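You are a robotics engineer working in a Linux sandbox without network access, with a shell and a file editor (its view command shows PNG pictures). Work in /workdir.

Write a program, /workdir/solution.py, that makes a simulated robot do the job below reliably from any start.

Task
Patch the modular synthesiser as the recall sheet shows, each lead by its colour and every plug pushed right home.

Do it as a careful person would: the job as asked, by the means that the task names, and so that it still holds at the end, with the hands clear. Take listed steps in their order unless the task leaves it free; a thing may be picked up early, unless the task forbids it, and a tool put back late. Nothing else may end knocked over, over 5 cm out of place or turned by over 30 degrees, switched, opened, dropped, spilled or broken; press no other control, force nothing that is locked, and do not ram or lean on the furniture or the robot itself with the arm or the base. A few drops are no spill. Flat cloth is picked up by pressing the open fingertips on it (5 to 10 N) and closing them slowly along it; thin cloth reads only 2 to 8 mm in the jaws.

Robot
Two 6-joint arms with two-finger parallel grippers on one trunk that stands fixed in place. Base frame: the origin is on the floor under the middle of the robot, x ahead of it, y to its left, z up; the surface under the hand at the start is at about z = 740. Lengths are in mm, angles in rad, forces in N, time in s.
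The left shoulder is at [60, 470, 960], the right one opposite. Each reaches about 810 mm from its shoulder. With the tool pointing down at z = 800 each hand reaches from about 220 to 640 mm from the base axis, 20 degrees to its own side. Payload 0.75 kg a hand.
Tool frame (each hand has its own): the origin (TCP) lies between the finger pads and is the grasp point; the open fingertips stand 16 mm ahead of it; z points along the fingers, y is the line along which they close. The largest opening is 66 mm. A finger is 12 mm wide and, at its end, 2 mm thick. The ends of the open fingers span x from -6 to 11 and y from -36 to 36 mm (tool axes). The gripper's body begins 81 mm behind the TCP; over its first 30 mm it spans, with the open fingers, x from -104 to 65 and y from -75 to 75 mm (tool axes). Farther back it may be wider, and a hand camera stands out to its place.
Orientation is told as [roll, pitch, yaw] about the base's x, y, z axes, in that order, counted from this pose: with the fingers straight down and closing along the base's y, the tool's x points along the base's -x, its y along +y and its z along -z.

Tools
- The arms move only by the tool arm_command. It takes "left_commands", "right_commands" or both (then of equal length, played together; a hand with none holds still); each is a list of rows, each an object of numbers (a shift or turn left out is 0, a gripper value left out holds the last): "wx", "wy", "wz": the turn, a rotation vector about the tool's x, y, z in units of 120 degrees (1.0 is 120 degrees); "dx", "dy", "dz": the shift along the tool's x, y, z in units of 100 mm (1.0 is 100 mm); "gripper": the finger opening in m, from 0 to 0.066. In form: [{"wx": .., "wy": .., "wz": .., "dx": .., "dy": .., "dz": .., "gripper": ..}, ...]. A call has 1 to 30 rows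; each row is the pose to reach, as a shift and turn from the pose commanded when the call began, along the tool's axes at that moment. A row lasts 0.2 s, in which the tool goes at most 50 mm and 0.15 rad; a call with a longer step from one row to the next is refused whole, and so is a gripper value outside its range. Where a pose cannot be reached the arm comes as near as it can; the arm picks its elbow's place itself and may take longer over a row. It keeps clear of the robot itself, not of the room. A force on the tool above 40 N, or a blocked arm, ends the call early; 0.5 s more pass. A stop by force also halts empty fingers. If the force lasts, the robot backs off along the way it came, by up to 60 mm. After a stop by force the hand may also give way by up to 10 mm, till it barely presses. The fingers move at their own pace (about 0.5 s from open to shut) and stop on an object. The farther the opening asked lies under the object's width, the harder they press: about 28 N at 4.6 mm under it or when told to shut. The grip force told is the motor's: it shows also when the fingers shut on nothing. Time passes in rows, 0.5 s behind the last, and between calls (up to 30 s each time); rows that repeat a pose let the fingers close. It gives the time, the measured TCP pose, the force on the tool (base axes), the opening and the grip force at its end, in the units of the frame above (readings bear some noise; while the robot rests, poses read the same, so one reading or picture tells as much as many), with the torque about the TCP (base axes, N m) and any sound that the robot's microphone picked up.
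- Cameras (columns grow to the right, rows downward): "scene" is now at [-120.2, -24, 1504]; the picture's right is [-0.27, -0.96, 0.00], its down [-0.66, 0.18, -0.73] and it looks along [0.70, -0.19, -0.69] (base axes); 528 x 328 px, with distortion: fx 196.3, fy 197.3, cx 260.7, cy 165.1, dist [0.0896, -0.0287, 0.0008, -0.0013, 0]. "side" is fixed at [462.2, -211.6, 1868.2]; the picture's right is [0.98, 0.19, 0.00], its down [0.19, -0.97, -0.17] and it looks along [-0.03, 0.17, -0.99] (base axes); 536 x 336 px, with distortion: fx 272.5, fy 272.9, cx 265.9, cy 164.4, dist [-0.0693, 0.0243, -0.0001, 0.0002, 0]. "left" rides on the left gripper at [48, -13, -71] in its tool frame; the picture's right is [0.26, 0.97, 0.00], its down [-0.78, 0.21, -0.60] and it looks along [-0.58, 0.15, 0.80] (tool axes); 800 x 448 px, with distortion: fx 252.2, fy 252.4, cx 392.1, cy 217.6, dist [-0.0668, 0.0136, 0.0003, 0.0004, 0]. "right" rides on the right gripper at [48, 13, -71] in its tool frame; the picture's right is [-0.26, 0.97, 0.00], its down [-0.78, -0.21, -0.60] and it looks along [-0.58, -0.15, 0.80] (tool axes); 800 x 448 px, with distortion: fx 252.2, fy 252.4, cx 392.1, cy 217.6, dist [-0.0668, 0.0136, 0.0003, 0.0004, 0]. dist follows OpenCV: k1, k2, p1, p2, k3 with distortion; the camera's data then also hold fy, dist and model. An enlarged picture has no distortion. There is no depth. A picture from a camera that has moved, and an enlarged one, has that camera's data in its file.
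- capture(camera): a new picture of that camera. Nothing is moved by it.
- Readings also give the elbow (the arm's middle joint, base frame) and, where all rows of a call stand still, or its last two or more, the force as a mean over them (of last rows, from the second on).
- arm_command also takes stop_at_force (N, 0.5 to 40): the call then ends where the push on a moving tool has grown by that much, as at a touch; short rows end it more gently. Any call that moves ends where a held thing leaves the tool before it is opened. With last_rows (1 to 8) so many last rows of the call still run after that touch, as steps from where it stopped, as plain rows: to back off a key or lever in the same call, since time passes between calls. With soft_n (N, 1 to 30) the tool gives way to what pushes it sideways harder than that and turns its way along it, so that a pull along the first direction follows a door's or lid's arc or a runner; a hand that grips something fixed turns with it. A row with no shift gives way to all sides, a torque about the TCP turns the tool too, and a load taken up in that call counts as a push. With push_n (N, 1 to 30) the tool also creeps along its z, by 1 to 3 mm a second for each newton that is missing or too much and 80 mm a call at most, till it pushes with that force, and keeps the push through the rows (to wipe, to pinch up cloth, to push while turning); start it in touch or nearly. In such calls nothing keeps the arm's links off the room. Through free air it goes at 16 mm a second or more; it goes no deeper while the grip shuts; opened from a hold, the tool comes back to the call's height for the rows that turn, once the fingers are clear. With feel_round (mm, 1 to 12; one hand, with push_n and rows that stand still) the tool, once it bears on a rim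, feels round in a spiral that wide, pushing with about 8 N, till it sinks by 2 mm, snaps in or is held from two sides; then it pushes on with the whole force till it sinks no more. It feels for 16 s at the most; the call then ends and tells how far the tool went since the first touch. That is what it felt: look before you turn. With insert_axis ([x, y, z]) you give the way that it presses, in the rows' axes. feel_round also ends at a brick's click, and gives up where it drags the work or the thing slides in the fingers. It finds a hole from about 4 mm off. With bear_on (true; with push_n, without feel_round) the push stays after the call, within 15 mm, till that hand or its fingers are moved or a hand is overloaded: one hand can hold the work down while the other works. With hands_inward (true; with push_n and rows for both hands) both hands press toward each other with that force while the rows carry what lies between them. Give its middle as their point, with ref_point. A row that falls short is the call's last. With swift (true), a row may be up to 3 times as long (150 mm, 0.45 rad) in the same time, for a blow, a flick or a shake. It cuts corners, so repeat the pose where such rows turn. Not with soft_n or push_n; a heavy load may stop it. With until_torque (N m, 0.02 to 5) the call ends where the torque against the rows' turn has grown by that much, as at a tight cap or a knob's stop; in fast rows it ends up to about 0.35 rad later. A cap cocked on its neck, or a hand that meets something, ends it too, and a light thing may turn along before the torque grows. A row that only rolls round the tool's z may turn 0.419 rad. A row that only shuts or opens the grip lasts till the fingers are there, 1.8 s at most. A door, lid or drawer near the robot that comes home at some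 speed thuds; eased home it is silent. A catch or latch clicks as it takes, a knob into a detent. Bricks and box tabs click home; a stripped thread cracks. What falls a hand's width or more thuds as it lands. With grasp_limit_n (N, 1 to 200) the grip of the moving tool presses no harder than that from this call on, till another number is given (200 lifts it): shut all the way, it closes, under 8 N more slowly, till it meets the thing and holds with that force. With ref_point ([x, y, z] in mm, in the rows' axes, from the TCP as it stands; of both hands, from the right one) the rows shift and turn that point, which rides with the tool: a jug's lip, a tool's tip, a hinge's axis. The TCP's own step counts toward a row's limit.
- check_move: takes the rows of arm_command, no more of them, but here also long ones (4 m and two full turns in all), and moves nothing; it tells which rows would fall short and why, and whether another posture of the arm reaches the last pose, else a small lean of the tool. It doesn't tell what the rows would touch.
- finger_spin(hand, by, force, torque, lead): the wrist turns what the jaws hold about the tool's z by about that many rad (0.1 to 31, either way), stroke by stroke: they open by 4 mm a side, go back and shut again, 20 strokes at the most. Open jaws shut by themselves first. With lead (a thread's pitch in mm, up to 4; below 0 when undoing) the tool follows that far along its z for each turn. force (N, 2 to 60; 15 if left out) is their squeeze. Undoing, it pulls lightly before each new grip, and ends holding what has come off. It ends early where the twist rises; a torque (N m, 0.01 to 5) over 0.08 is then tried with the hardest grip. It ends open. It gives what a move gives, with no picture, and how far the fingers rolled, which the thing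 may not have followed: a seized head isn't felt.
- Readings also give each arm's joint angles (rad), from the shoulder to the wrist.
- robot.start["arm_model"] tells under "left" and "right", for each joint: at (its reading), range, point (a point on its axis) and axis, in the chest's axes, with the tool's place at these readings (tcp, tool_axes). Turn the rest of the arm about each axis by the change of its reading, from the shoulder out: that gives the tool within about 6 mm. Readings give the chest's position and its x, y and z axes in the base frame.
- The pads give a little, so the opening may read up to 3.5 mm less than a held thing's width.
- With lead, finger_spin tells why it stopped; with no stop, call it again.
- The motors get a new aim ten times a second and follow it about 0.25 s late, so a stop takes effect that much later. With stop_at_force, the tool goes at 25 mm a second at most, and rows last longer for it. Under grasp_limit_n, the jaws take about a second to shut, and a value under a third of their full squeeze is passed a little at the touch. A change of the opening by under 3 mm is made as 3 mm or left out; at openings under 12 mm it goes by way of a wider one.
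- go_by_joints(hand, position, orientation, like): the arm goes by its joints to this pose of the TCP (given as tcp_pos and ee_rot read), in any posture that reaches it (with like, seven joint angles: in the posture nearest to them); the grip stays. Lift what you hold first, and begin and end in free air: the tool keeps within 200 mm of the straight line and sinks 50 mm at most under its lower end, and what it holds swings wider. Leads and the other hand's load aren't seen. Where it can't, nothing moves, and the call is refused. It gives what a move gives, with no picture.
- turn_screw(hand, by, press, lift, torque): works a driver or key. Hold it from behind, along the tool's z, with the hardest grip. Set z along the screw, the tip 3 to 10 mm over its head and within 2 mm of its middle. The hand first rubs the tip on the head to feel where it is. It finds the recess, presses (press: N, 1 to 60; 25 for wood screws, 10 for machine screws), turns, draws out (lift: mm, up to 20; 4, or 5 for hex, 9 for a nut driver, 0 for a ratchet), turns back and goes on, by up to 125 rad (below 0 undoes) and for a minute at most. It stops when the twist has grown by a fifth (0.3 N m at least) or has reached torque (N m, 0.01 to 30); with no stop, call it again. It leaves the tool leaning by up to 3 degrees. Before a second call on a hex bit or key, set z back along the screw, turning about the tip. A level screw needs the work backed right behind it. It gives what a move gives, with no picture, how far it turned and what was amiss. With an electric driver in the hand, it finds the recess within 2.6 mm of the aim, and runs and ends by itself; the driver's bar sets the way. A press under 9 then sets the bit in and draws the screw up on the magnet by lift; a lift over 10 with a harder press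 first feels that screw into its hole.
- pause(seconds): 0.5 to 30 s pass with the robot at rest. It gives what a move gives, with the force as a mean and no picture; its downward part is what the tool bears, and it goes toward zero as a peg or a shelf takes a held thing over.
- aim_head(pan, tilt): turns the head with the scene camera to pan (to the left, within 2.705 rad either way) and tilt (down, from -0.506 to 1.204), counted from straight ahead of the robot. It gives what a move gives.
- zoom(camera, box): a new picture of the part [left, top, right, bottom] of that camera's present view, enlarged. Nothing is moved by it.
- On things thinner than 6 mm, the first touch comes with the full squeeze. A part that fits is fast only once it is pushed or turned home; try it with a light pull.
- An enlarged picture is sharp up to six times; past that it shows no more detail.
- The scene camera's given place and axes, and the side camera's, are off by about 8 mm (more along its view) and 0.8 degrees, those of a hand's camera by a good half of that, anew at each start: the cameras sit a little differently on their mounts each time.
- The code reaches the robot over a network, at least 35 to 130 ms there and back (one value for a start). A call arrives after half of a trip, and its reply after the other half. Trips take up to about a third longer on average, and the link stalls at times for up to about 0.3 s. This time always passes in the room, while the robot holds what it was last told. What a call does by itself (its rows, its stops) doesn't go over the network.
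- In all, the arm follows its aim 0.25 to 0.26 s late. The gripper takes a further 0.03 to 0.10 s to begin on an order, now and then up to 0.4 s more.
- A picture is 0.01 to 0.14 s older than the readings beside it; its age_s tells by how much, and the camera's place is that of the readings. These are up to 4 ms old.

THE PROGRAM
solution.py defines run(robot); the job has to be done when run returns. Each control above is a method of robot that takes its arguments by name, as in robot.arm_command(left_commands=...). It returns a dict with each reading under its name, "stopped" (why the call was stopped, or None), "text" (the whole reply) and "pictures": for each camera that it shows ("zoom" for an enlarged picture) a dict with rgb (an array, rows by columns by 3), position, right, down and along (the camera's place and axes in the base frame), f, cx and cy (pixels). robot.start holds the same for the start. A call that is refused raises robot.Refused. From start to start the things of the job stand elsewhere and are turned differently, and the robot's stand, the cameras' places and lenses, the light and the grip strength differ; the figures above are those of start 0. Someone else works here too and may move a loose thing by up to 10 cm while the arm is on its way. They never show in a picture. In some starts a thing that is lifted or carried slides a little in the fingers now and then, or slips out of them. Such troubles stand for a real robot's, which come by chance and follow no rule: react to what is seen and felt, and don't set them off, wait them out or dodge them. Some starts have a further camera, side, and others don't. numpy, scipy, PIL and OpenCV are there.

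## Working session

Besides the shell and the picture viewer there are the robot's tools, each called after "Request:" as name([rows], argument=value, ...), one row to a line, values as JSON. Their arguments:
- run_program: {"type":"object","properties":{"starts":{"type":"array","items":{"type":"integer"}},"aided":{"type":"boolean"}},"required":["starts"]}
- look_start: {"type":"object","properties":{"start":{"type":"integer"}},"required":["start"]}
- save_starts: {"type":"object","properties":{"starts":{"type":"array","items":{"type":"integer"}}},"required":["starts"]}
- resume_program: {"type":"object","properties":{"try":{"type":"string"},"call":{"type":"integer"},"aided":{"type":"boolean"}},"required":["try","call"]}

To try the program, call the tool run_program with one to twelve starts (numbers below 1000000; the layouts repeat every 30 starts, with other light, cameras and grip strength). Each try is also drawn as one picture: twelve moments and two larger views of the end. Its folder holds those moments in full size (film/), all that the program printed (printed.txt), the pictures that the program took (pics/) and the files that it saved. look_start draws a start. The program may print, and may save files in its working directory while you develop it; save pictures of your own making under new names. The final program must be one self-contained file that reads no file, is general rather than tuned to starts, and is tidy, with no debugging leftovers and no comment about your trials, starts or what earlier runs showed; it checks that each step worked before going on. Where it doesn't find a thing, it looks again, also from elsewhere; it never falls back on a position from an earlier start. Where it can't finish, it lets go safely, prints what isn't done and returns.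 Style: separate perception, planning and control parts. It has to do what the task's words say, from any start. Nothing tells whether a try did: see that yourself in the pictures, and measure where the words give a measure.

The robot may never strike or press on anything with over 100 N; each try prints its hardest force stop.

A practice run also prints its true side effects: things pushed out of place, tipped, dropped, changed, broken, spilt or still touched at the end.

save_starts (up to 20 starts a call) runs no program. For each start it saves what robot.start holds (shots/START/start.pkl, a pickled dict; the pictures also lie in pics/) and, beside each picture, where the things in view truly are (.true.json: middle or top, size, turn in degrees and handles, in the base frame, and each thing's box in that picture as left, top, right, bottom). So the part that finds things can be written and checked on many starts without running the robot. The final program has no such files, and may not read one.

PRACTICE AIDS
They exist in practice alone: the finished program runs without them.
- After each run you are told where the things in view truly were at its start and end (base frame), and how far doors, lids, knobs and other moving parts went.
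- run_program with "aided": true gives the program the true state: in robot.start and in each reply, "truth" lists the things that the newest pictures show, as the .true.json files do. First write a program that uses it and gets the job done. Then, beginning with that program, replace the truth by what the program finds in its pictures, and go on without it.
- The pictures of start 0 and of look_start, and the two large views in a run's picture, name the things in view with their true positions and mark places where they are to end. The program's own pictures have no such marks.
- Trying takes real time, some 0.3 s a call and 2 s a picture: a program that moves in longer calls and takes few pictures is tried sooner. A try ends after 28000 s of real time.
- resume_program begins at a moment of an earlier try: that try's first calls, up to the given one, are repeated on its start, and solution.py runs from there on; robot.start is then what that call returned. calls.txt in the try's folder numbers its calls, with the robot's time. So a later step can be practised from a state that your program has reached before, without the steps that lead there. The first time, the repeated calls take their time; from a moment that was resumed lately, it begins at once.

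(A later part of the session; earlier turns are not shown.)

```bash
cd /workdir; cat src/p_job.py; cat dev/rk.py
```

```text
# --------------------------------------------------------------------------------------------------
# The job: lead by lead
# --------------------------------------------------------------------------------------------------

PIN_GRIPS = [gripped(PIN_SPOT, slant, 7.0) for slant in (-70, -90, -110)]
MOST_STEPS = 30  # with one lead; it takes about five if all goes well
DOUBTFUL, PROUD = 5.0, 6.5  # heights above its jack at which a plug's barrel is looked at again, and pushed again
MOST_ROUNDS = 5  # of patching and inspecting
MOST_TIME = 3600.0  # in s; the job takes about a third of it


class Patcher(Handler):
    """The whole job: read the sheet, patch lead by lead, and inspect the result."""

    def __init__(self, robot):
        super().__init__(robot)
        self.planner = self.picker = None
        self.stock, self.steps = {}, collections.Counter()
        self.lifted, self.snagged = set(), set()  # leads that have been picked up, and those that were held back then
        self.proud = set()  # jacks whose plugs were seen to stand too high

    def replan(self):
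        self.planner = Planner([hand.model for hand in self.hands], self.room, self.patch, self.tried_entries)

    def prepare(self):
        self.calibrate_arms()
        self.calibrate_head()
        self.patch = self.read_patch()
        self.replan()

    def in_time(self):
        return self.rig.reply["t"] < MOST_TIME

    def open_leads(self):
        return [colour for colour in self.patch if self.steps[colour] < MOST_STEPS and self.in_time()
                and (len(self.room.jacks_of(colour)) < 2 or self.to_redo(colour))]

    def to_redo(self, colour):
        """The jacks in which a lead's plug sits without having snapped home."""
        return [jack for jack in self.room.jacks_of(colour) if jack in self.loose and self.tries(jack) < MOST_ENTRIES]

    def take_stock(self, side, thorough):
        self.rest(self.other(self.rig.hands[side]))
        self.stock[side] = self.survey(side, self.open_leads(), thorough)
        note("lying", side, {colour: [plug.at(45.0).round().astype(int).tolist() for plug in plugs] for colour, plugs in self.stock[side].plugs.items()},
             {colour: round(float(self.stock[side].hindrance(colour)), 1) for colour in self.stock[side].plugs})

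    def pinched(self, stock, colour):
        """Whether a lead is likely to be caught under the synthesiser; less speaks for that once it has resisted."""
        return any(self.room.runs_under_case(plug, 30.0 if colour in self.snagged else -6.0) for plug in stock.plugs[colour])

    def choose_lead(self):
        """Settles which lead comes next, and which hand picks it up; tells whether there is one."""
        if begun := [colour for colour in self.open_leads() if self.room.jacks_of(colour)]:
            self.lead = begun[0]
            return True
        pickers = {}
        for thorough in (False, True):
            if len(pickers) < len(self.open_leads()):
                for side in SIDES:
                    if thorough or side not in self.stock:
                        self.take_stock(side, thorough)
                pickers = {colour: SIDES[number] for number in self.rng.permutation(2)
                           for colour in self.stock[SIDES[number]].plugs if colour in self.open_leads()}
        if pickers:
            delays = {colour: 0.3 * self.steps[colour] - 4.0 * (colour in self.lifted) + self.stock[side].hindrance(colour)
                      - 1.5 * self.pinched(self.stock[side], colour) for colour, side in pickers.items()}
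            self.lead = self.planner.next_lead(self.room.seated, pickers, delays)
            self.picker = self.rig.hands[pickers[self.lead]]
        return bool(pickers)

    def plan(self, settled):
        """The cost and the steps (hand, jack) that finish the lead, with these hands among its pushers."""
        cost, steps = self.planner.lead_plan(self.lead, set(self.room.seated), self.picker.side, [hand.side for hand in settled])
        return cost, [(self.rig.hands[side], jack) for side, jack in steps]

    def hand_for(self, jack):
        """The hand that gets best at the plug in a jack."""
        return min(self.hands, key=lambda hand: self.planner.entry_cost(hand.side, jack, set(self.room.seated) - {jack}))

    def pick_lead(self):
        """Picks the lead up by a pin if the other hand is to push that plug, else by a barrel."""
        stock = self.stock.pop(self.picker.side)
        plugs = stock.plugs[self.lead]
        costs = {PIN_SPOT: self.plan([self.other(self.picker)])[0], BARREL_SPOT: self.plan([self.picker])[0] + 0.3}
        spots = [(cost - min(costs.values()), plug, spot) for plug in plugs for spot, cost in costs.items()]
        if pinched := self.pinched(stock, self.lead):
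            spots = [(distance(self.room.foot_of_case(plug), self.picker.model.shoulder) / 20, plug, BARREL_SPOT) for plug in plugs]
        self.rest(self.other(self.picker))
        variety = min(self.steps[self.lead] - 1.0, 6.0)
        self.pick(self.picker, [(cost + 3.0 * stock.clutter(self.lead, plug, spot) + variety * self.rng.random(), plug, spot)
                                for cost, plug, spot in spots])
        self.lifted.add(self.lead)
        self.lift_off(self.picker, pinched)

    def lift_off(self, hand, pinched):
        """Raises the lead that has just been gripped, or puts it back if it is held down."""
        grip, over_desk = hand.held, hand.line_to(shifted(hand.pose, 20.0 * UP))[-1]
        try:
            self.raise_plug(hand, 20.0 if pinched else 110.0)
            (self.hoist if pinched else self.lift)(hand)
        except Stopped:
            self.snagged.add(self.lead)
            if hand.gap > 2.0:
                with attempt():
                    self.travel({hand: over_desk}, 120.0)
            self.let_go(hand)
            raise
        with attempt():
            self.check_panel()
        self.replan()
        if pinched and not self.still_holds(hand, grip):
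            self.release(hand)
            raise Setback(f"the {self.lead} plug has turned in the fingers")

    def still_holds(self, hand, grip):
        """Whether the plug plainly shows where the fingers gripped it."""
        with attempt():
            return self.check_grip(hand) > 0.7 and grip_is(hand.held, grip)
        return False

    def advance(self):
        """The next step with the lead, from how it is held and seated now."""
        holders, seated = self.holders(), self.room.jacks_of(self.lead)
        steps = self.plan([self.other(hand) if by_pin(hand.held) else hand for hand in holders])[1]
        pushers = {hand for hand, _ in steps}
        ready = [(hand, jack) for hand, jack in steps if hand in holders and fit_to_push(hand.held)
                 and any(entries(hand.model, self.room, jack, hand.held))]
        note("plan", self.lead, [(hand.side, jack) for hand, jack in steps])
        if not holders and not seated:
            self.pick_lead()
        elif not holders:
            jack = (self.to_redo(self.lead) + seated)[0]
            self.unplug(self.hand_for(jack), jack)
        elif ready and (seated or len(holders) == 2):
            self.insert(*min(ready, key=lambda step: self.tries(step[1]) >= LONE_ENTRIES))
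        elif len(holders) == 2:
            self.let_go(min(holders, key=lambda hand: by_pin(hand.held)))
        else:
            holder, taker = holders[0], self.other(holders[0])
            if not seated and taker in pushers and (fit_to_push if holder in pushers else by_pin)(holder.held):
                self.rest(taker)
                self.hang(holder)
                self.check_grip(holder)
                self.take(taker, next(jack for hand, jack in steps if hand is taker))
            else:
                self.hand_over(holder, [PUSH_GRIP] if by_pin(holder.held) else PIN_GRIPS)

    def release(self, hand):
        """Frees a hand; a lead that nothing else holds is laid down first."""
        if hand.gap > 2.0 and self.holders() == [hand] and not self.seated_end():
            with attempt():
                self.rest(self.other(hand))
                self.lay_down(hand)
        with attempt():
            self.let_go(hand)

    def ways_out(self, hand):
        """Moves that may get an empty hand clear: out of a loop to one side after another, or straight back or up."""
        yield lambda: None
        if self.room.seated and self.among_cables(hand, hand.joints):
            ahead = math.atan2(hand.pose[1, 2], hand.pose[0, 2])
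            plugs = [self.room.jack(jack) for jack in self.room.jacks_of(self.lead) or self.room.seated]
            away = np.copysign(1.0, (hand.pose[:3, 3] - np.mean(plugs, axis=0)) @ heading(ahead + np.pi / 2))
            slips = [functools.partial(self.slip_out, hand, ahead + away * deg(angle)) for angle in (90, -90, 180, 45, 135, -135, -45)]
            yield from slips
            if self.other(hand).held is not None:  # a cable with a free end slides off
                yield lambda: self.let_go(self.other(hand))
            yield from slips
        yield lambda: self.let_go(hand, max(hand.gap, 24.0))
        for rise in (60.0, 120.0):
            yield lambda: self.glide(hand, shifted(hand.pose, rise * UP), 25.0)

    def clear_away(self, hand):
        """Takes an empty hand back to its rest, by one way out or another."""
        for move in self.ways_out(hand):
            with attempt():
                move()
                self.rest(hand)
                return

    def recover(self):
        """After a setback: sees what the hands still hold, and takes the empty ones out of the way."""
        for hand in self.holders():
            try:
                self.check_grip(hand)
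                for jack in self.patch[self.lead]:
                    if self.sticks_in(hand, jack):
                        self.draw_out(hand, jack)
            except Setback as setback:
                print("setback:", setback)
                self.release(hand)
        for hand in self.hands:
            if hand.held is None and distance(hand.joints, self.rest_posture(hand)) > 0.1:
                with attempt():
                    self.let_go(hand, max(hand.gap, 24.0))
                self.clear_away(hand)
        with attempt():
            self.check_panel()
        self.replan()

    def free_hands(self):
        for hand in sorted(self.holders(), key=lambda hand: hand.pose[2, 3]):
            self.release(hand)
        with attempt():
            self.rest(*self.hands)
        for hand in self.hands:
            self.clear_away(hand)

    def patch_lead(self):
        """Works on the chosen lead till it is patched, or back on the desk."""
        setbacks = 0
        while self.lead in self.open_leads():
            self.steps[self.lead] += 1
            try:
                self.advance()
            except Setback as setback:
                print("setback:", setback)
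                snapshot(self, "setback")
                setbacks += 1
                for hand in self.hands:
                    self.failed_poses[hand.side, self.lead].append(hand.pose)
                self.recover()
                if not self.seated_end() and (setbacks > 5 or not self.holders()):
                    self.stock.clear()
                    break
        self.free_hands()
        snapshot(self, self.lead)

    def inspect(self):
        """Looks at the plugs from several sides; notes which stand proud, and which jacks are empty after all."""
        heights, empty = {jack: [] for jack in self.room.seated}, collections.Counter()
        for azimuth, hand in itertools.product((20.0, 60.0, -10.0), self.hands):
            doubtful = [jack for jack in heights if np.median(heights[jack] or np.inf) > DOUBTFUL]
            if not doubtful:
                break
            with attempt():
                self.rest(self.other(hand))
                self.go_look(hand, np.array([self.room.jack(jack) + 20.0 * UP for jack in doubtful]),
                             hand.model.sign * (azimuth + np.array([-8, 0, 8])), (25, 35, 45), range(-45, 46, 15), (230, 280, 330))
                self.check_panel(hand, 4.0)
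                for jack in doubtful:
                    mouth = self.room.jack(jack)
                    if in_sight(hand.model, hand.pose, mouth + 20.0 * UP):
                        if plug := self.see_standing(hand, self.room.seated[jack], mouth):
                            heights[jack].append(plug.at(PIN_LENGTH)[2] - mouth[2])
                        else:
                            empty[jack] += self.looks_empty(hand, jack)
        note("inspected", {jack: np.round(found, 1).tolist() for jack, found in heights.items()}, dict(empty))
        self.proud = {jack for jack in heights if np.median(heights[jack] or 0.0) > PROUD}
        for jack in heights:
            if empty[jack] and not heights[jack]:
                self.room.set_seated(jack, None)

    def undone(self):
        """What is still to do, in words."""
        if not self.patch:
            return ["the patch is not known, so no lead is plugged in"]
        return [f"the {colour} plug is not home in {JACK_NAMES[jack]}" for colour, jacks in self.patch.items()
                for jack in jacks if jack not in self.room.seated or jack in self.proud | self.loose]

    def work(self):
        for _ in range(MOST_ROUNDS):
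            with attempt():
                if not self.patch:
                    self.prepare()
                while self.choose_lead():
                    self.patch_lead()
                for jack in self.proud & set(self.room.seated):
                    self.lead = self.room.seated[jack]
                    with attempt():
                        self.reseat(self.hand_for(jack), jack)
                self.inspect()
                if not self.undone() or not self.in_time():
                    return
            self.stock.clear()
            self.free_hands()


def run(robot):
    patcher = Patcher(robot)
    try:
        patcher.work()
    finally:
        patcher.free_hands()
        print("\n".join(f"not done: {item}" for item in patcher.undone()) or "The synthesiser is patched.")
# offline: is there a rake for each second plug, in the kept states?
exec(open('/workdir/dev/state.py').read())
import glob
note=lambda *a:None
for r in sys.argv[1:]:
    S=states(r); out=[]
    k=max(k for k in S if k[1]=='advance'); w=state(r,k[0]); w.raked=collections.defaultdict(list); w.tried_entries=collections.defaultdict(list)
    order=['green','yellow','white','red','blue','purple']
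    for lead,jack in (('white',6),('red',7),('red',9),('blue',13),('purple',11),('purple',12)):
        w.room.seated={j:c for c in order[:order.index(lead)+1] for j in w.patch[c] if j!=jack}; w.room.set_seated(None,None); w.lead=lead; w.replan()
        for h in w.hands: h.joints=w.rest_posture(h); h.read=h.model.read_pose(h.joints); h.held=None; h.gap=24.
        hand=w.hand_for(jack); hand.held=PUSH_GRIP; hand.gap=12.5
        t=time.time()
        try:
            home=w.choose_entry(hand,jack,PUSH_GRIP); w.raked.clear(); res=[]
            for _ in range(2):
                c=w.choose_rake(w.other(hand),jack,home)
                if c is None: res.append('-'); break
                w.raked[jack].append(c[1]); res.append(f"{np.degrees(np.arctan2(c[1][1],c[1][0])):.0f}")
            out.append(f"{jack}{hand.side[0]}{np.degrees(np.arctan2(home[1,2],home[0,2])):.0f}:{'/'.join(res)}({time.time()-t:.0f}s)")
        except Setback as e: out.append(f"{jack}:{e}")
    print(r,w.room.panel[:2,3].round(),*out,flush=True)
```

```bash
cd /workdir; cat src/o_hands.py
```

```text
# --------------------------------------------------------------------------------------------------
# The job: handling plugs
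# --------------------------------------------------------------------------------------------------

WHOLE_PLUG = np.array([0.0, PLUG_LENGTH])
STAND_OFF, OPENING = 100.0, 36.0
PIN_GAP, BARREL_GAP = 4.9, 12.5  # what the fingers read on a plug
PICK_SLANTS = {-90: 0.0, -75: 0.4, -105: 0.4, -60: 1.4, -48: 3.0, -120: 3.0, 90: 4.0, 70: 4.5, 51: 6.0}  # and their costs
IN_HOLE = 3.5  # a pin's tip that has sunk so deep is in the jack
LONE_ENTRIES = 2  # after so many tries at a jack the other hand holds the cables away from it
MOST_ENTRIES = 9  # after so many tries a plug that does not snap home is left as deep as it goes
HOIST_Z = 1240.0  # from this height a whole lead hangs clear of the desk
SWING_PERIOD, SWING_DECAY = 1.25, 15.0  # of a hanging lead, in s
CALM = round(SWING_PERIOD / ROW_TIME)  # moves that ease over so many rows leave a hanging lead at rest


class Handler(Workplace):
    """The steps that get a plug from the desk into a jack."""

    def __init__(self, robot):
        super().__init__(robot)
        self.tried_entries, self.failed_poses = collections.defaultdict(list), collections.defaultdict(list)
        self.loose = set()  # jacks whose plugs have not been heard to snap home
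        self.raked = collections.defaultdict(list)  # the ways along which the fingertips have been drawn across each jack

    def choose(self, options, further_cost, what):
        choice = cheapest(options, further_cost)
        if choice is None:
            raise Setback(f"no posture was found to {what}")
        return choice

    def misgiving(self, hand, tool):
        """The cost of a pose for being like those in which the hand has failed with this lead."""
        gaps = (gap_between(tool, failed) for failed in self.failed_poses[hand.side, self.lead])
        return sum(1.5 * math.exp(-(shift / 200.0) ** 2 - (angle / 0.6) ** 2) for shift, angle in gaps)

    def glide(self, hand, target, speed=120.0, gap=None):
        if not self.rig.follow({hand: hand.line_to(target)}, speed, gap):
            raise Stopped(f"the {hand.side} hand was stopped ({self.rig.reply['stopped']})")

    def glide_with_lead(self, hand, target, speed=120.0):
        """Glides with a plug; a hand that holds the lead's other one rises or sinks with it, so that no loop forms."""
        paths, other = {hand: hand.line_to(target)}, self.other(hand)
        rise = min(target[2, 3] - hand.pose[2, 3], OVER_JACK - NEAR_JACK)
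        if other.held is not None and (goal := other.model.posture(shifted(other.pose, rise * UP), 0.02)) is not None:
            paths[other] = np.linspace(other.joints, goal, len(paths[hand]) + 1)[1:]
        if not self.rig.follow(paths, speed):
            raise Stopped(f"the {hand.side} hand was stopped ({self.rig.reply['stopped']})")

    def settle(self, hand, target, within=1.2):
        """Brings the hand to a pose close by, as exactly as its joints allow."""
        for _ in range(3):
            if not self.rig.ease(hand, [target]):
                raise Stopped(f"the {hand.side} hand was stopped ({self.rig.reply['stopped']})")
            if distance(hand.pose[:3, 3], target[:3, 3]) < within:
                break

    def see(self, hand, guess, doubt):
        plug, share = find_plug(self.rig.look(hand, guess.at(WHOLE_PLUG), 10.0 + 1.2 * doubt), self.lead, guess, doubt)
        if share < GOOD_FIT:
            raise Setback(f"the {self.lead} plug is not where the {hand.side} hand looked for it")
        return plug

    def see_still(self, hand, guess, doubt):
        """A hanging plug, once it has stopped swinging."""
        for _ in range(5):
            views = []
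            for _ in range(3):
                time.sleep(SWING_PERIOD / 4)
                views.append(self.rig.look(hand, guess.at(WHOLE_PLUG), 10.0 + 1.2 * doubt))
            plugs = [plug for plug, share in (find_plug(view, self.lead, guess, doubt) for view in views) if share > GOOD_FIT]
            if len(plugs) < 2:
                break
            places = np.array([plug.at(45.0) for plug in plugs])
            axis, swing = unit(sum(plug.axis for plug in plugs)), distance(places, places.mean(axis=0)).max()
            guess, doubt = Plug(places.mean(axis=0) - 45.0 * axis, axis), 12.0 + swing
            note(f"swing {swing:.1f}")
            if swing < 3.0:
                return guess
            self.rig.pause(float(np.clip(SWING_DECAY * math.log(swing / 2.2), 3.0, 30.0)))
        raise Setback(f"the {self.lead} plug was not seen to hang still")

    def way_in(self, hand, tool, opening):
        """The least gap as the open hand comes along its fingers to a pose; minus infinity if it can't."""
        postures = [hand.model.posture(backed(tool, length), 0.1) for length in (STAND_OFF, STAND_OFF / 2, 0.0)]
        if any(joints is None for joints in postures) or np.abs(np.diff(postures, axis=0)).max() > 0.9:
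            return -np.inf
        bodies = [hand.balls(joints, opening) for joints in postures]
        return min(min(self.room.clearance(balls[2 * FINGER_END:]), apart(balls, self.room.plugs)) for balls in bodies)

    def close_in(self, hand, plug, grip, hanging=False):
        """From its stand-off the open hand comes round a plug, corrected by sight, and grips it."""
        self.glide(hand, backed(realigned(hand.pose, grip, plug), 35.0))
        free = self.see(hand, plug, 4.0)
        self.settle(hand, realigned(hand.pose, grip, free), 2.5)
        plug = self.see(hand, free, 3.0)
        receded = (plug.at(45.0) - free.at(45.0)) @ unit(hand.pose[:3, 2] * [1, 1, 0])
        if hanging and receded > 3.0:  # the back of the hand pushes the cable, so it has to lean away from that
            grip = gripped(grip_spot(grip), grip_slant(grip) + min(1.0 + receded / 2.3, 7.0))
            note(f"receded {receded:.1f}")
            self.settle(hand, realigned(hand.pose, grip, free), 2.5)
            plug = self.see(hand, free, 4.0)
        elif distance((target := realigned(hand.pose, grip, plug))[:3, 3], hand.pose[:3, 3]) > 1.5:
            self.settle(hand, target)
        self.shut_on(hand, plug, grip)

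    def shut_on(self, hand, plug, grip, with_pin=True):
        """Shuts the fingers, and checks by their gap and by sight that they hold the plug as meant."""
        held, opening = plug.moved(inverse(hand.pose)), hand.gap
        self.rig.grip(hand, 0.0)
        hand.held = Plug(held.tip * [1, 0, 1], unit(held.axis * [1, 0, 1]))
        try:
            self.check_grip(hand, 1.5, with_pin)
            if not grip_is(hand.held, grip) or abs(hand.gap - (PIN_GAP if by_pin(grip) else BARREL_GAP)) > 0.15 * hand.gap:
                raise Setback(f"the {hand.side} hand got a poor grip on the {self.lead} plug")
        except Setback:
            self.let_go(hand, opening)
            raise

    def check_grip(self, hand, doubt=0.3, with_pin=True):
        """Refines where the plug sits in the fingers, or finds it anew if it has slid; tells how well it shows."""
        if hand.gap < 2.0:
            hand.held = None
            raise Setback(f"the {hand.side} hand does not hold the {self.lead} plug")
        with_pin = with_pin and not pin_hidden(hand.held)
        view, best = self.rig.look(hand, hand.plug().at(WHOLE_PLUG), 16.0), (None, 0.0)
        LOG[-1].update(colour=self.lead, guess=(hand.plug().tip, hand.plug().axis))
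        for shift, reaches in ((doubt, (3.0 * doubt, 1.5)), (4.0, (4.0, 3.0, 1.5)), (10.0, (10.0, 6.0, 3.0, 1.5))):
            plug, share = fit_plug(view, self.lead, hand.plug(), in_fingers(hand.pose, hand.held, shift, 0.025 * shift), reaches, with_pin)
            best = (plug, share) if share > best[1] + 0.07 else best
            note(f"grip#{view.n} {hand.side} {shift} {share:.2f}") if shift == doubt or best[0] is plug else None
            if best[1] > 0.9:
                break
        if best[1] < 0.8 * GOOD_FIT:
            raise Setback(f"the {self.lead} plug does not show in the {hand.side} hand")
        hand.held = best[0].moved(inverse(hand.pose))
        LOG[-1].update(plug=(best[0].tip, best[0].axis), share=best[1])
        note(f"holds at {grip_spot(hand.held):.1f} slant {grip_slant(hand.held):.1f}", hand.held.at(grip_spot(hand.held))[1:], hand.gap)
        return best[1]

    def pick(self, hand, spots):
        """Grips a plug that lies on the desk; spots lists the choices as cost, plug and distance from its tip."""
        options = [(cost + strain(hand.model, joints) + (tool[2, 1] / 0.12) ** 2 + leaning, tool, grip, plug)
                   for cost, plug, spot in spots for slant, leaning in PICK_SLANTS.items() for grip in [desk_grip(spot, slant)]
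                   for joints, tool in carries(hand.model, grip, plug, 5) if tool[2, 2] < 0 and abs(tool[2, 1]) < 0.3]
        tool, grip, plug = self.choose(options, lambda tool, *_: squeeze(self.way_in(hand, tool, 28.0), 3.0, 20.0)
                                       + self.misgiving(hand, tool), f"pick up the {self.lead} lead")
        self.travel({hand: hand.model.posture(backed(tool, STAND_OFF))}, gap=22.0 if by_pin(grip) else 28.0)
        plug = self.see(hand, plug, 10.0)
        self.glide(hand, backed(realigned(hand.pose, grip, plug), 35.0))
        plug = self.see(hand, plug, 4.0)
        self.settle(hand, shifted(realigned(hand.pose, grip, plug), 9.0 * UP), 2.0)
        plug = self.see(hand, plug, 3.0)
        target = realigned(hand.pose, grip, plug)
        self.settle(hand, shifted(target, 0.5 * UP), 1.6)
        note("down", hand.pose[:3, 3] - target[:3, 3], hand.force)
        self.shut_on(hand, plug, grip)

    def raise_plug(self, hand, rise):
        self.glide(hand, shifted(hand.pose, rise * UP))
        self.check_grip(hand)

    def hoist_path(self, hand, anchor, lean):
        """Postures that take the hand up from a point on the desk, leaning toward its shoulder: so the arm pulls hardest."""
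        azimuth, heights = bearing(hand.model, anchor), np.linspace(max(hand.pose[2, 3], 900.0), HOIST_Z, 24) - anchor[2]
        for tilt in deg([30, 40, 50, 60, 20, 70]):
            path = [hand.model.posture(pose(tool_axes(azimuth, tilt, 0.0), place), 0.05)
                    for place in anchor + np.outer(heights, UP - math.tan(lean) * heading(azimuth))]
            if all(joints is not None and self.clearance({hand: joints}) > 10.0 for joints in path):
                note("hoist", round(np.degrees(lean)), round(np.degrees(tilt)))
                return [*np.linspace(hand.joints, path[0], 8)[1:-1], *path]
        return None

    def hoist(self, hand):
        """Draws a lead whose cable is pinched under the synthesiser out in one steady pull."""
        anchor = self.room.foot_of_case(hand.plug())
        note("anchor", anchor)
        for lean in deg([13, 20, 27]):
            if path := self.hoist_path(hand, anchor, lean):
                went_on = self.rig.follow({hand: path}, 70.0)
                note("hoisted", went_on, hand.pose[:3, 3], hand.force, hand.gap)
                if hand.gap < 2.0:
                    break
                if went_on and not hand.held_back():
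                    return
        raise Stopped(f"the {self.lead} lead did not come out from under the synthesiser")

    def carry(self, hand, joints, speed=160.0):
        """Travels so gently that a dangling lead does not swing."""
        self.travel({hand: joints}, speed, easing=CALM)

    def hold_up(self, hand, places, speed=160.0):
        """Carries a held plug to the best of some places, with its cable leaving it downward if the arm allows."""
        axes = [-UP] + [unit(heading(deg(azimuth)) - UP * slope) for azimuth in range(0, 360, 30) for slope in (2.5, 1.0, 0.3, -0.2)]
        options = [(cost + strain(hand.model, joints) + 1.0 * (1 + axis[2]) + 0.15 * distance(joints, hand.joints)
                    + wrong_side(hand.model, tool, hand.held), joints, tool)
                   for place, cost in places for axis in axes
                   for joints, tool in carries(hand.model, hand.held, Plug(place - PLUG_LENGTH * axis, axis), 20)]
        joints, _ = self.choose(options, lambda joints, tool: squeeze(self.clearance({hand: joints}), 20.0, 50.0)
                                + squeeze(min(self.cable_gaps({hand: joints})), 18.0, 40.0) + self.misgiving(hand, tool)
                                + winding(hand.model, hand.held, hand.joints, joints, [None] * 10), "hold the lead up")
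        self.carry(hand, joints, speed)

    def lift(self, hand):
        """Raises a lead over the place where it lay, slowly while its other plug leaves the ground."""
        x, y, _ = hand.plug().at(PLUG_LENGTH)
        for z, speed in ((1060.0, 160.0), (1190.0, 35.0), (1300.0, 160.0)):
            self.hold_up(hand, [(np.array([min(x - 30.0, 480.0), np.clip(y, -520.0, 520.0), z]), 0.0)], speed)
            if hand.held_back():
                raise Stopped(f"something holds the {self.lead} lead back")

    def hang(self, hand):
        """Lets the lead's other plug hang where the other hand can take it."""
        places = [(np.array([x, -hand.model.sign * y, z]), (1410.0 - z) / 60)
                  for x, y in self.rng.uniform([265.0, 30.0], [315.0, 80.0], (3, 2)) for z in (1340.0, 1380.0, 1410.0)]
        self.hold_up(hand, places)

    def take(self, hand, jack):
        """Takes the plug that hangs from the other hand, facing about as it will at the jack so as not to twist the cable."""
        def choose_tool(plug):
            holder = self.other(hand).balls()
            options = [(strain(hand.model, joints) + 0.1 * distance(joints, hand.joints) + self.misgiving(hand, tool)
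                        + 0.8 * angle_between(tool[:3, 2], facing) ** 2, tool)
                       for joints, tool in carries(hand.model, PUSH_GRIP, plug, 10)]
            return self.choose(options, lambda tool: squeeze(self.way_in(hand, tool, OPENING), 5.0, 40.0) + squeeze(
                apart(hand.balls(hand.model.posture(tool)), holder), 5.0, 40.0), f"take the {self.lead} plug")[0]

        expected, facing = hanging_plug(self.other(hand).plug()), self.choose_entry(hand, jack, PUSH_GRIP)[:3, 2]
        self.travel({hand: hand.model.posture(backed(choose_tool(expected), STAND_OFF))}, gap=OPENING)
        plug = self.see_still(hand, expected, 45.0)
        note("hangs", plug.at(45.0), plug.axis, plug.at(45.0) - expected.at(45.0))
        tool = backed(choose_tool(plug), STAND_OFF - 20.0)
        if gap_between(tool, hand.pose)[1] > 0.3 or distance(tool[:3, 3], hand.pose[:3, 3]) > 45.0:
            self.travel({hand: hand.model.posture(tool)})
            plug = self.see(hand, plug, 8.0)
        self.close_in(hand, plug, PUSH_GRIP, hanging=True)

    def hand_over(self, giver, grips):
        """Passes a plug to the other hand; the lead's other plug hangs free, or is seated."""
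        taker, seated, options = self.other(giver), self.seated_end(), []
< truncated lines 241-332 >
... not None]

        def crush(high, low):
            stages = list(zip((high, low, low), (coming[-1], seated, seated), bodies))
            gap = min(min(self.room.clearance(hand.balls(joints)), apart(hand.balls(joints), body)) for joints, _, body in stages)
            cable = min(apart(cable_balls(hand.plug(joints), plug)[2:-4], np.vstack([hand.balls(joints), body]))
                        for joints, plug, body in stages)
            going = [hand.plug(joints) for joints in np.linspace(hand.joints, high, 10)]
            return (squeeze(gap, 20.0, 70.0) + 20 * squeeze(cable, -100.0, 15.0)
                    + (max(overreach(tool, inserter.held, plug) for tool, plug in zip(tools, going)) / 30.0) ** 2
                    + winding(inserter.model, inserter.held, inserter.joints, above, going)
                    + winding(hand.model, hand.held, hand.joints, high, coming)
                    + winding(hand.model, hand.held, low, low if onward is None else onward, [seated] * 14))

        return self.choose(options, crush, "hold the lead's other end")[0]

    def choose_entry(self, hand, jack, held):
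        """The tool pose in which the hand holds a plug seated in this jack."""
        def wound(tool):
            goal = hand.model.posture(raised(tool, OVER_JACK))
            start = hand.joints if held is hand.held else goal
            return sum(winding(hand.model, held, start, goal, [mate] * 14) + draping(tool, mate)
                       for mate in map(self.room.plug_in, set(self.room.jacks_of(self.lead)) - {jack}))

        others = self.room.seated_balls(set(self.room.seated) - {jack})
        options = [(cost + crowding(apart(balls, others)) + brushing(apart(balls, self.room.cables))
                    + sum(angle_between(tool[:3, 2], tried) < 0.3 for tried in self.tried_entries[hand.side, jack]), tool)
                   for tool, cost, balls in entries(hand.model, self.room, jack, held)]
        return self.choose(options, wound, f"reach {JACK_NAMES[jack]}")[0]

    def see_jack(self, hand, jack):
        """The mouth of a jack, from its ring or, if a cable hides that, from the markings round it."""
        for _ in range(2):
            mouth, share = fit_jack(self.rig.look(hand, self.room.jack(jack)[None], 30.0), self.room.panel, jack)
            note(f"jack {share:.2f}", mouth - self.room.jack(jack))
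            if share > 0.4 and distance(mouth, self.room.jack(jack)) < 8.0:
                return mouth
            if (panel := self.check_panel(hand, 6.0)) is not None:
                return apply(panel, JACKS[jack])
            self.glide(hand, shifted(hand.pose, 12.0 * UP))
        raise Setback(f"{JACK_NAMES[jack]} does not show where it should")

    def insert(self, hand, jack):
        """Pushes the held plug home in a jack; the lead's other plug is seated, or in the other hand."""
        home = self.choose_entry(hand, jack, hand.held)
        note("azimuth", round(np.degrees(np.arctan2(home[1, 2], home[0, 2]))), hand.model.posture(home))
        other, goals, helped = self.other(hand), {hand: hand.model.posture(raised(home, OVER_JACK))}, False
        if other.held is None:
            self.rest(other)
            helped = self.tries(jack) >= LONE_ENTRIES and len(self.raked[jack]) < 6 and self.rake(other, jack, home)
        else:
            goals[other] = self.wait_posture(other, hand, jack, home)
        self.travel(goals, 160.0)
        for holder in goals:
            self.check_grip(holder)
        self.check_panel(hand)
        if not fit_to_push(hand.held):
            raise Setback(f"the {self.lead} plug has slid in the fingers")
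        self.tried_entries[hand.side, jack].append(home[:3, 2])
        try:
            self.glide_with_lead(hand, realigned(home, hand.held, Plug(self.room.jack(jack) + NEAR_JACK * UP, UP)))
            mouth = self.see_jack(hand, jack)
            self.check_grip(hand, with_pin=False)
            if self.tries(jack) > 1 and not helped:
                self.sidestep(hand, mouth, self.tries(jack))
            self.find_hole(hand, mouth)
            snapped = self.press(hand, mouth)
            if not snapped and (self.tries(jack) < MOST_ENTRIES or hand.plug().tip[2] > mouth[2] - PIN_LENGTH / 2):
                raise Setback(f"the {self.lead} plug did not go home in {JACK_NAMES[jack]}")
        except Setback:
            if hand.held is not None:
                self.draw_out(hand, jack)
            raise
        self.note_seated(jack, snapped)
        self.withdraw(hand)
        if helped:
            self.let_go(other, 0.0, STAND_OFF)

    def tries(self, jack):
        return sum(len(self.tried_entries[side, jack]) for side in SIDES)

    def sidestep(self, hand, mouth, number):
        """Brings the pin down beside its jack and sweeps it across, since a cable close by gets caught under the barrel."""
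        def gap(tool):
            return apart(hand.balls(hand.line_to(tool)[-1]), self.room.plugs)

        for beyond, angle in itertools.product((18.0, 0.0), 2.4 * (number + np.arange(5))):
            stops = [realigned(hand.pose, hand.held, Plug(mouth + aside * heading(angle) + height * UP, UP))
                     for aside, height in ((0.0, 45.0), (14.0, 45.0), (14.0, 4.0), (-beyond, 4.0), (0.0, 4.0))]
            if min(map(gap, stops[2:4])) >= min(gap(stops[4]), 2.0):
                note("sidestep", heading(angle), beyond)
                self.rig.ease(hand, stops)
                return

    def choose_rake(self, hand, jack, home):
        """The tool pose in which a rake across a jack ends, its way, and the posture in which the other hand waits; or None."""
        def bodies(tools):
            return np.vstack([arm_balls(hand.model, hand.model.posture(backed(tool, length)), 0.0)
                              for tool in tools for length in (0.0, STAND_OFF / 2, STAND_OFF)])

        def crush(tool, way, wait):
            stops = [shifted(tool, -length * way) for length in (0.0, RAKE_LENGTH / 2, RAKE_LENGTH)]
            if (gap := min(self.way_in(hand, stop, 0.0) for stop in stops)) < 2.0:
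                return np.inf
            cable = cable_balls(pusher.plug(wait), seated)
            return (squeeze(gap, 2.0, 10.0) + squeeze(apart(bodies(stops), pusher.balls(wait)), 10.0, 30.0)
                    + squeeze(apart(bodies(stops[:1]), pushing), 6.0, 25.0) + brushing(apart(bodies(stops), cable)))

        pusher, seated, above = self.other(hand), self.seated_end(), raised(home, OVER_JACK)
        pushing = np.vstack([pusher.balls(pusher.model.posture(raised(home, height))) for height in (-PIN_LENGTH, 10.0, 50.0, OVER_JACK)])
        waits = [pusher.model.posture(shifted(above, rise * UP - length * unit(home[:3, 2] * [1, 1, 0])))
                 for length, rise in ((110.0, 20.0), (70.0, 80.0), (50.0, 20.0), (0.0, 120.0))]
        waits = [joints for joints in waits if joints is not None and self.clearance({pusher: joints}) > 4.0
                 and min(self.cable_gaps({pusher: joints})) > 4.0]
        options = [(strain(hand.model, joints) + sum(2.0 * (way @ tried) ** 2 for tried in self.raked[jack]), tool, way, wait)
                   for rake in RAKES for way in map(heading, deg(np.arange(0, 360, 30)))
                   for joints, tool in carries(hand.model, rake, Plug(self.room.jack(jack) + RAKE_END * way - UP, UP), 20)
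                   if way @ tool[:3, 2] < 0.1 and apart(arm_balls(hand.model, joints, 0.0), np.vstack([pushing, self.room.plugs])) > 4.0
                   for wait in waits]
        return cheapest(options, crush)

    def rake(self, hand, jack, home):
        """Draws the shut fingertips across a jack and keeps them beside it, with any cable that lay there; tells whether it could."""
        if (choice := self.choose_rake(hand, jack, home)) is None:
            return False
        tool, way, wait = choice
        start = shifted(tool, -RAKE_LENGTH * way)
        note("rake", way, tool[:3, 2], tool[:3, 0])
        self.raked[jack].append(way)
        self.travel({self.other(hand): wait}, 160.0)
        self.travel({hand: hand.model.posture(backed(start, STAND_OFF))}, gap=0.0)
        self.glide(hand, backed(start, 14.0), 60.0)
        self.settle(hand, backed(start, 10.0), 2.0)
        snapshot(self, "rake")
        if not self.rig.ease(hand, [start, tool], 30.0):
            raise Stopped(f"the {hand.side} hand was stopped ({self.rig.reply['stopped']})")
        note("raked", hand.pose[:3, 3] - tool[:3, 3], hand.force)
        snapshot(self, "raked")
        return True

    def note_seated(self, jack, snapped):
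        self.room.set_seated(jack, self.lead)
        self.loose = self.loose - {jack} if snapped else self.loose | {jack}

    def withdraw(self, hand):
        """Eases off a plug in a jack, lets go of it, and leaves the panel straight upward."""
        if hand.held is not None:
            self.rig.bear(hand, -UP, 1, 12)
        goal = withdrawn(hand.pose)
        self.let_go(hand, 24.0, 45.0)
        self.move({hand: hand.line_to(goal)})

    def slip_out(self, hand, azimuth):
        """Draws the hand out of a cable's loop toward an azimuth, with its trailing side tipped down."""
        way = heading(azimuth)
        for dip, length, rise in itertools.product(deg([45, 25, 0]), (150.0, 100.0), (20.0, 60.0)):
            goal = pose(turn(dip * np.cross(way, UP)) @ hand.pose[:3, :3], hand.pose[:3, 3] + length * way + rise * UP)
            least = min(self.clearance({hand: hand.joints}) - 2.0, 4.0)
            if (path := hand.model.line(hand.joints, goal)) and min(self.clearance({hand: joints}) for joints in path) > least:
                note("slip", round(np.degrees(azimuth)), round(np.degrees(dip)), length, rise)
                self.move({hand: path})
                return
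        raise Setback(f"the {hand.side} hand has no room to slip out")

    def grasp_seated(self, hand, jack):
        """Takes hold of the plug that stands in a jack."""
        home = self.choose_entry(hand, jack, PUSH_GRIP)
        self.rest(self.other(hand))
        self.travel({hand: hand.model.posture(withdrawn(home))}, gap=24.0)
        self.check_panel(hand)
        try:
            self.glide(hand, backed(home, 45.0))
            plug = self.see_standing(hand, self.lead, self.room.jack(jack))
            if plug is None:
                self.check_panel(hand, 3.0)
                if self.looks_empty(hand, jack):
                    self.room.set_seated(jack, None)
                raise Setback(f"the {self.lead} plug does not show in {JACK_NAMES[jack]}")
            self.settle(hand, realigned(home, PUSH_GRIP, Plug(plug.at(BARREL_SPOT) - BARREL_SPOT * UP, UP)))
            self.shut_on(hand, plug, PUSH_GRIP, False)
        except Setback:
            self.tried_entries[hand.side, jack].append(home[:3, 2])
            self.withdraw(hand)
            raise

    def looks_empty(self, hand, jack):
        mouth, share = fit_jack(self.rig.look(hand, self.room.jack(jack)[None], 30.0), self.room.panel, jack)
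        note(f"empty? {share:.2f}", mouth - self.room.jack(jack))
        return share > 0.5 and distance(mouth, self.room.jack(jack)) < 6.0

    def see_standing(self, hand, colour, mouth):
        return standing_plug(self.rig.look(hand, mouth + np.outer([0.0, 70.0], UP), 12.0), colour, mouth)

    def unplug(self, hand, jack):
        """Pulls a plug; unless the lead's other one is seated, raises it till that hangs free."""
        self.grasp_seated(hand, jack)
        self.draw_out(hand, jack)
        self.check_grip(hand)
        if not self.seated_end():
            self.lift(hand)

    def reseat(self, hand, jack):
        """Pushes home a plug that stands proud in its jack."""
        self.grasp_seated(hand, jack)
        try:
            self.press(hand, self.room.jack(jack))
        finally:
            self.withdraw(hand)

    def find_hole(self, hand, mouth):
        """Probes lightly till the pin slips into the jack."""
        view_line, misses = unit((mouth - apply(hand.pose, hand.model.mount[:3, 3]))[:2]), []
        for _ in range(8):
            hover = realigned(hand.pose, hand.held, Plug(mouth + next_probe(misses, view_line) + 2.5 * UP, UP))
            self.settle(hand, hover, 1.3)
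            offset, tips = hand.offset(), []
            while len(tips) < 3 or tips[-1][2] < tips[-2][2] - 0.3:
                self.rig.ease(hand, [shifted(hover, (hand.pose[2, 3] - hover[2, 3] - 4.5) * UP)], 40.0, offset)
                tips.append(hand.plug().tip - mouth)
                note("probe", tips[-1], hand.force)
                if tips[-1][2] < -IN_HOLE:
                    return
            if tips[-1][2] < -IN_HOLE / 3:
                self.rig.bear(hand, -UP, 8, 6)
                note("deep probe", hand.plug().tip - mouth, hand.force)
                if (hand.plug().tip - mouth)[2] < -IN_HOLE:
                    return
            misses.append(tips[-1][:2])
            self.rig.ease(hand, [shifted(hand.pose, 5.0 * UP)], 40.0, offset)
        raise Setback(f"the {self.lead} plug does not find the hole")

    def press(self, hand, mouth):
        """Pushes the held plug down, harder and harder, and twists it if it sticks; tells whether it was heard to snap home."""
        snaps, proud, stuck = self.rig.snaps, np.inf, False
        for force in (8, 14, 19, 24, 29, 30, 30, 30):
            twist = 0.14 * stuck
            went_on = self.rig.bear(hand, -UP, force, twist=twist)
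            before, proud = proud, hand.plug().at(PIN_LENGTH)[2] - mouth[2]
            note(f"push {force} {proud:.1f}", hand.force, self.rig.snaps > snaps)
            stuck = (force > 10 and proud > (23.0 if force < 15 else 20.0)) or (force == 30 and before - proud < 0.7)
            if self.rig.snaps > snaps or not went_on or (stuck and (twist or proud > 25.0)) or proud < -8.0:
                break
        return self.rig.snaps > snaps

    def sticks_in(self, hand, jack):
        """Whether the pin of the held plug is in a jack."""
        offset = hand.plug().tip - self.room.jack(jack)
        return offset[2] < -IN_HOLE and np.linalg.norm(offset[:2]) < ROW_PITCH

    def draw_out(self, hand, jack):
        """Twists and pulls the held plug up out of its jack and raises it, or else leaves it there."""
        pulls = 0
        while self.sticks_in(hand, jack) and pulls < 7:
            if not pulls:
                self.rig.bear(hand, -UP, 1, 12)
            pulls += 1
            self.rig.bear(hand, UP, min(2 + 6 * pulls, 30), 9, twist=0.08)
            note(f"pull {pulls}", hand.plug().tip[2] - PANEL_Z, hand.force)
        if pulls and (self.sticks_in(hand, jack) or hand.gap < BARREL_GAP - 3.0):
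            self.note_seated(jack, False)
            self.withdraw(hand)
            raise Setback(f"the {self.lead} plug was not drawn out of {JACK_NAMES[jack]}")
        self.room.set_seated(jack, None)
        self.glide_with_lead(hand, shifted(hand.pose, (PANEL_Z + OVER_JACK - hand.plug().tip[2]) * UP), 60.0)
```

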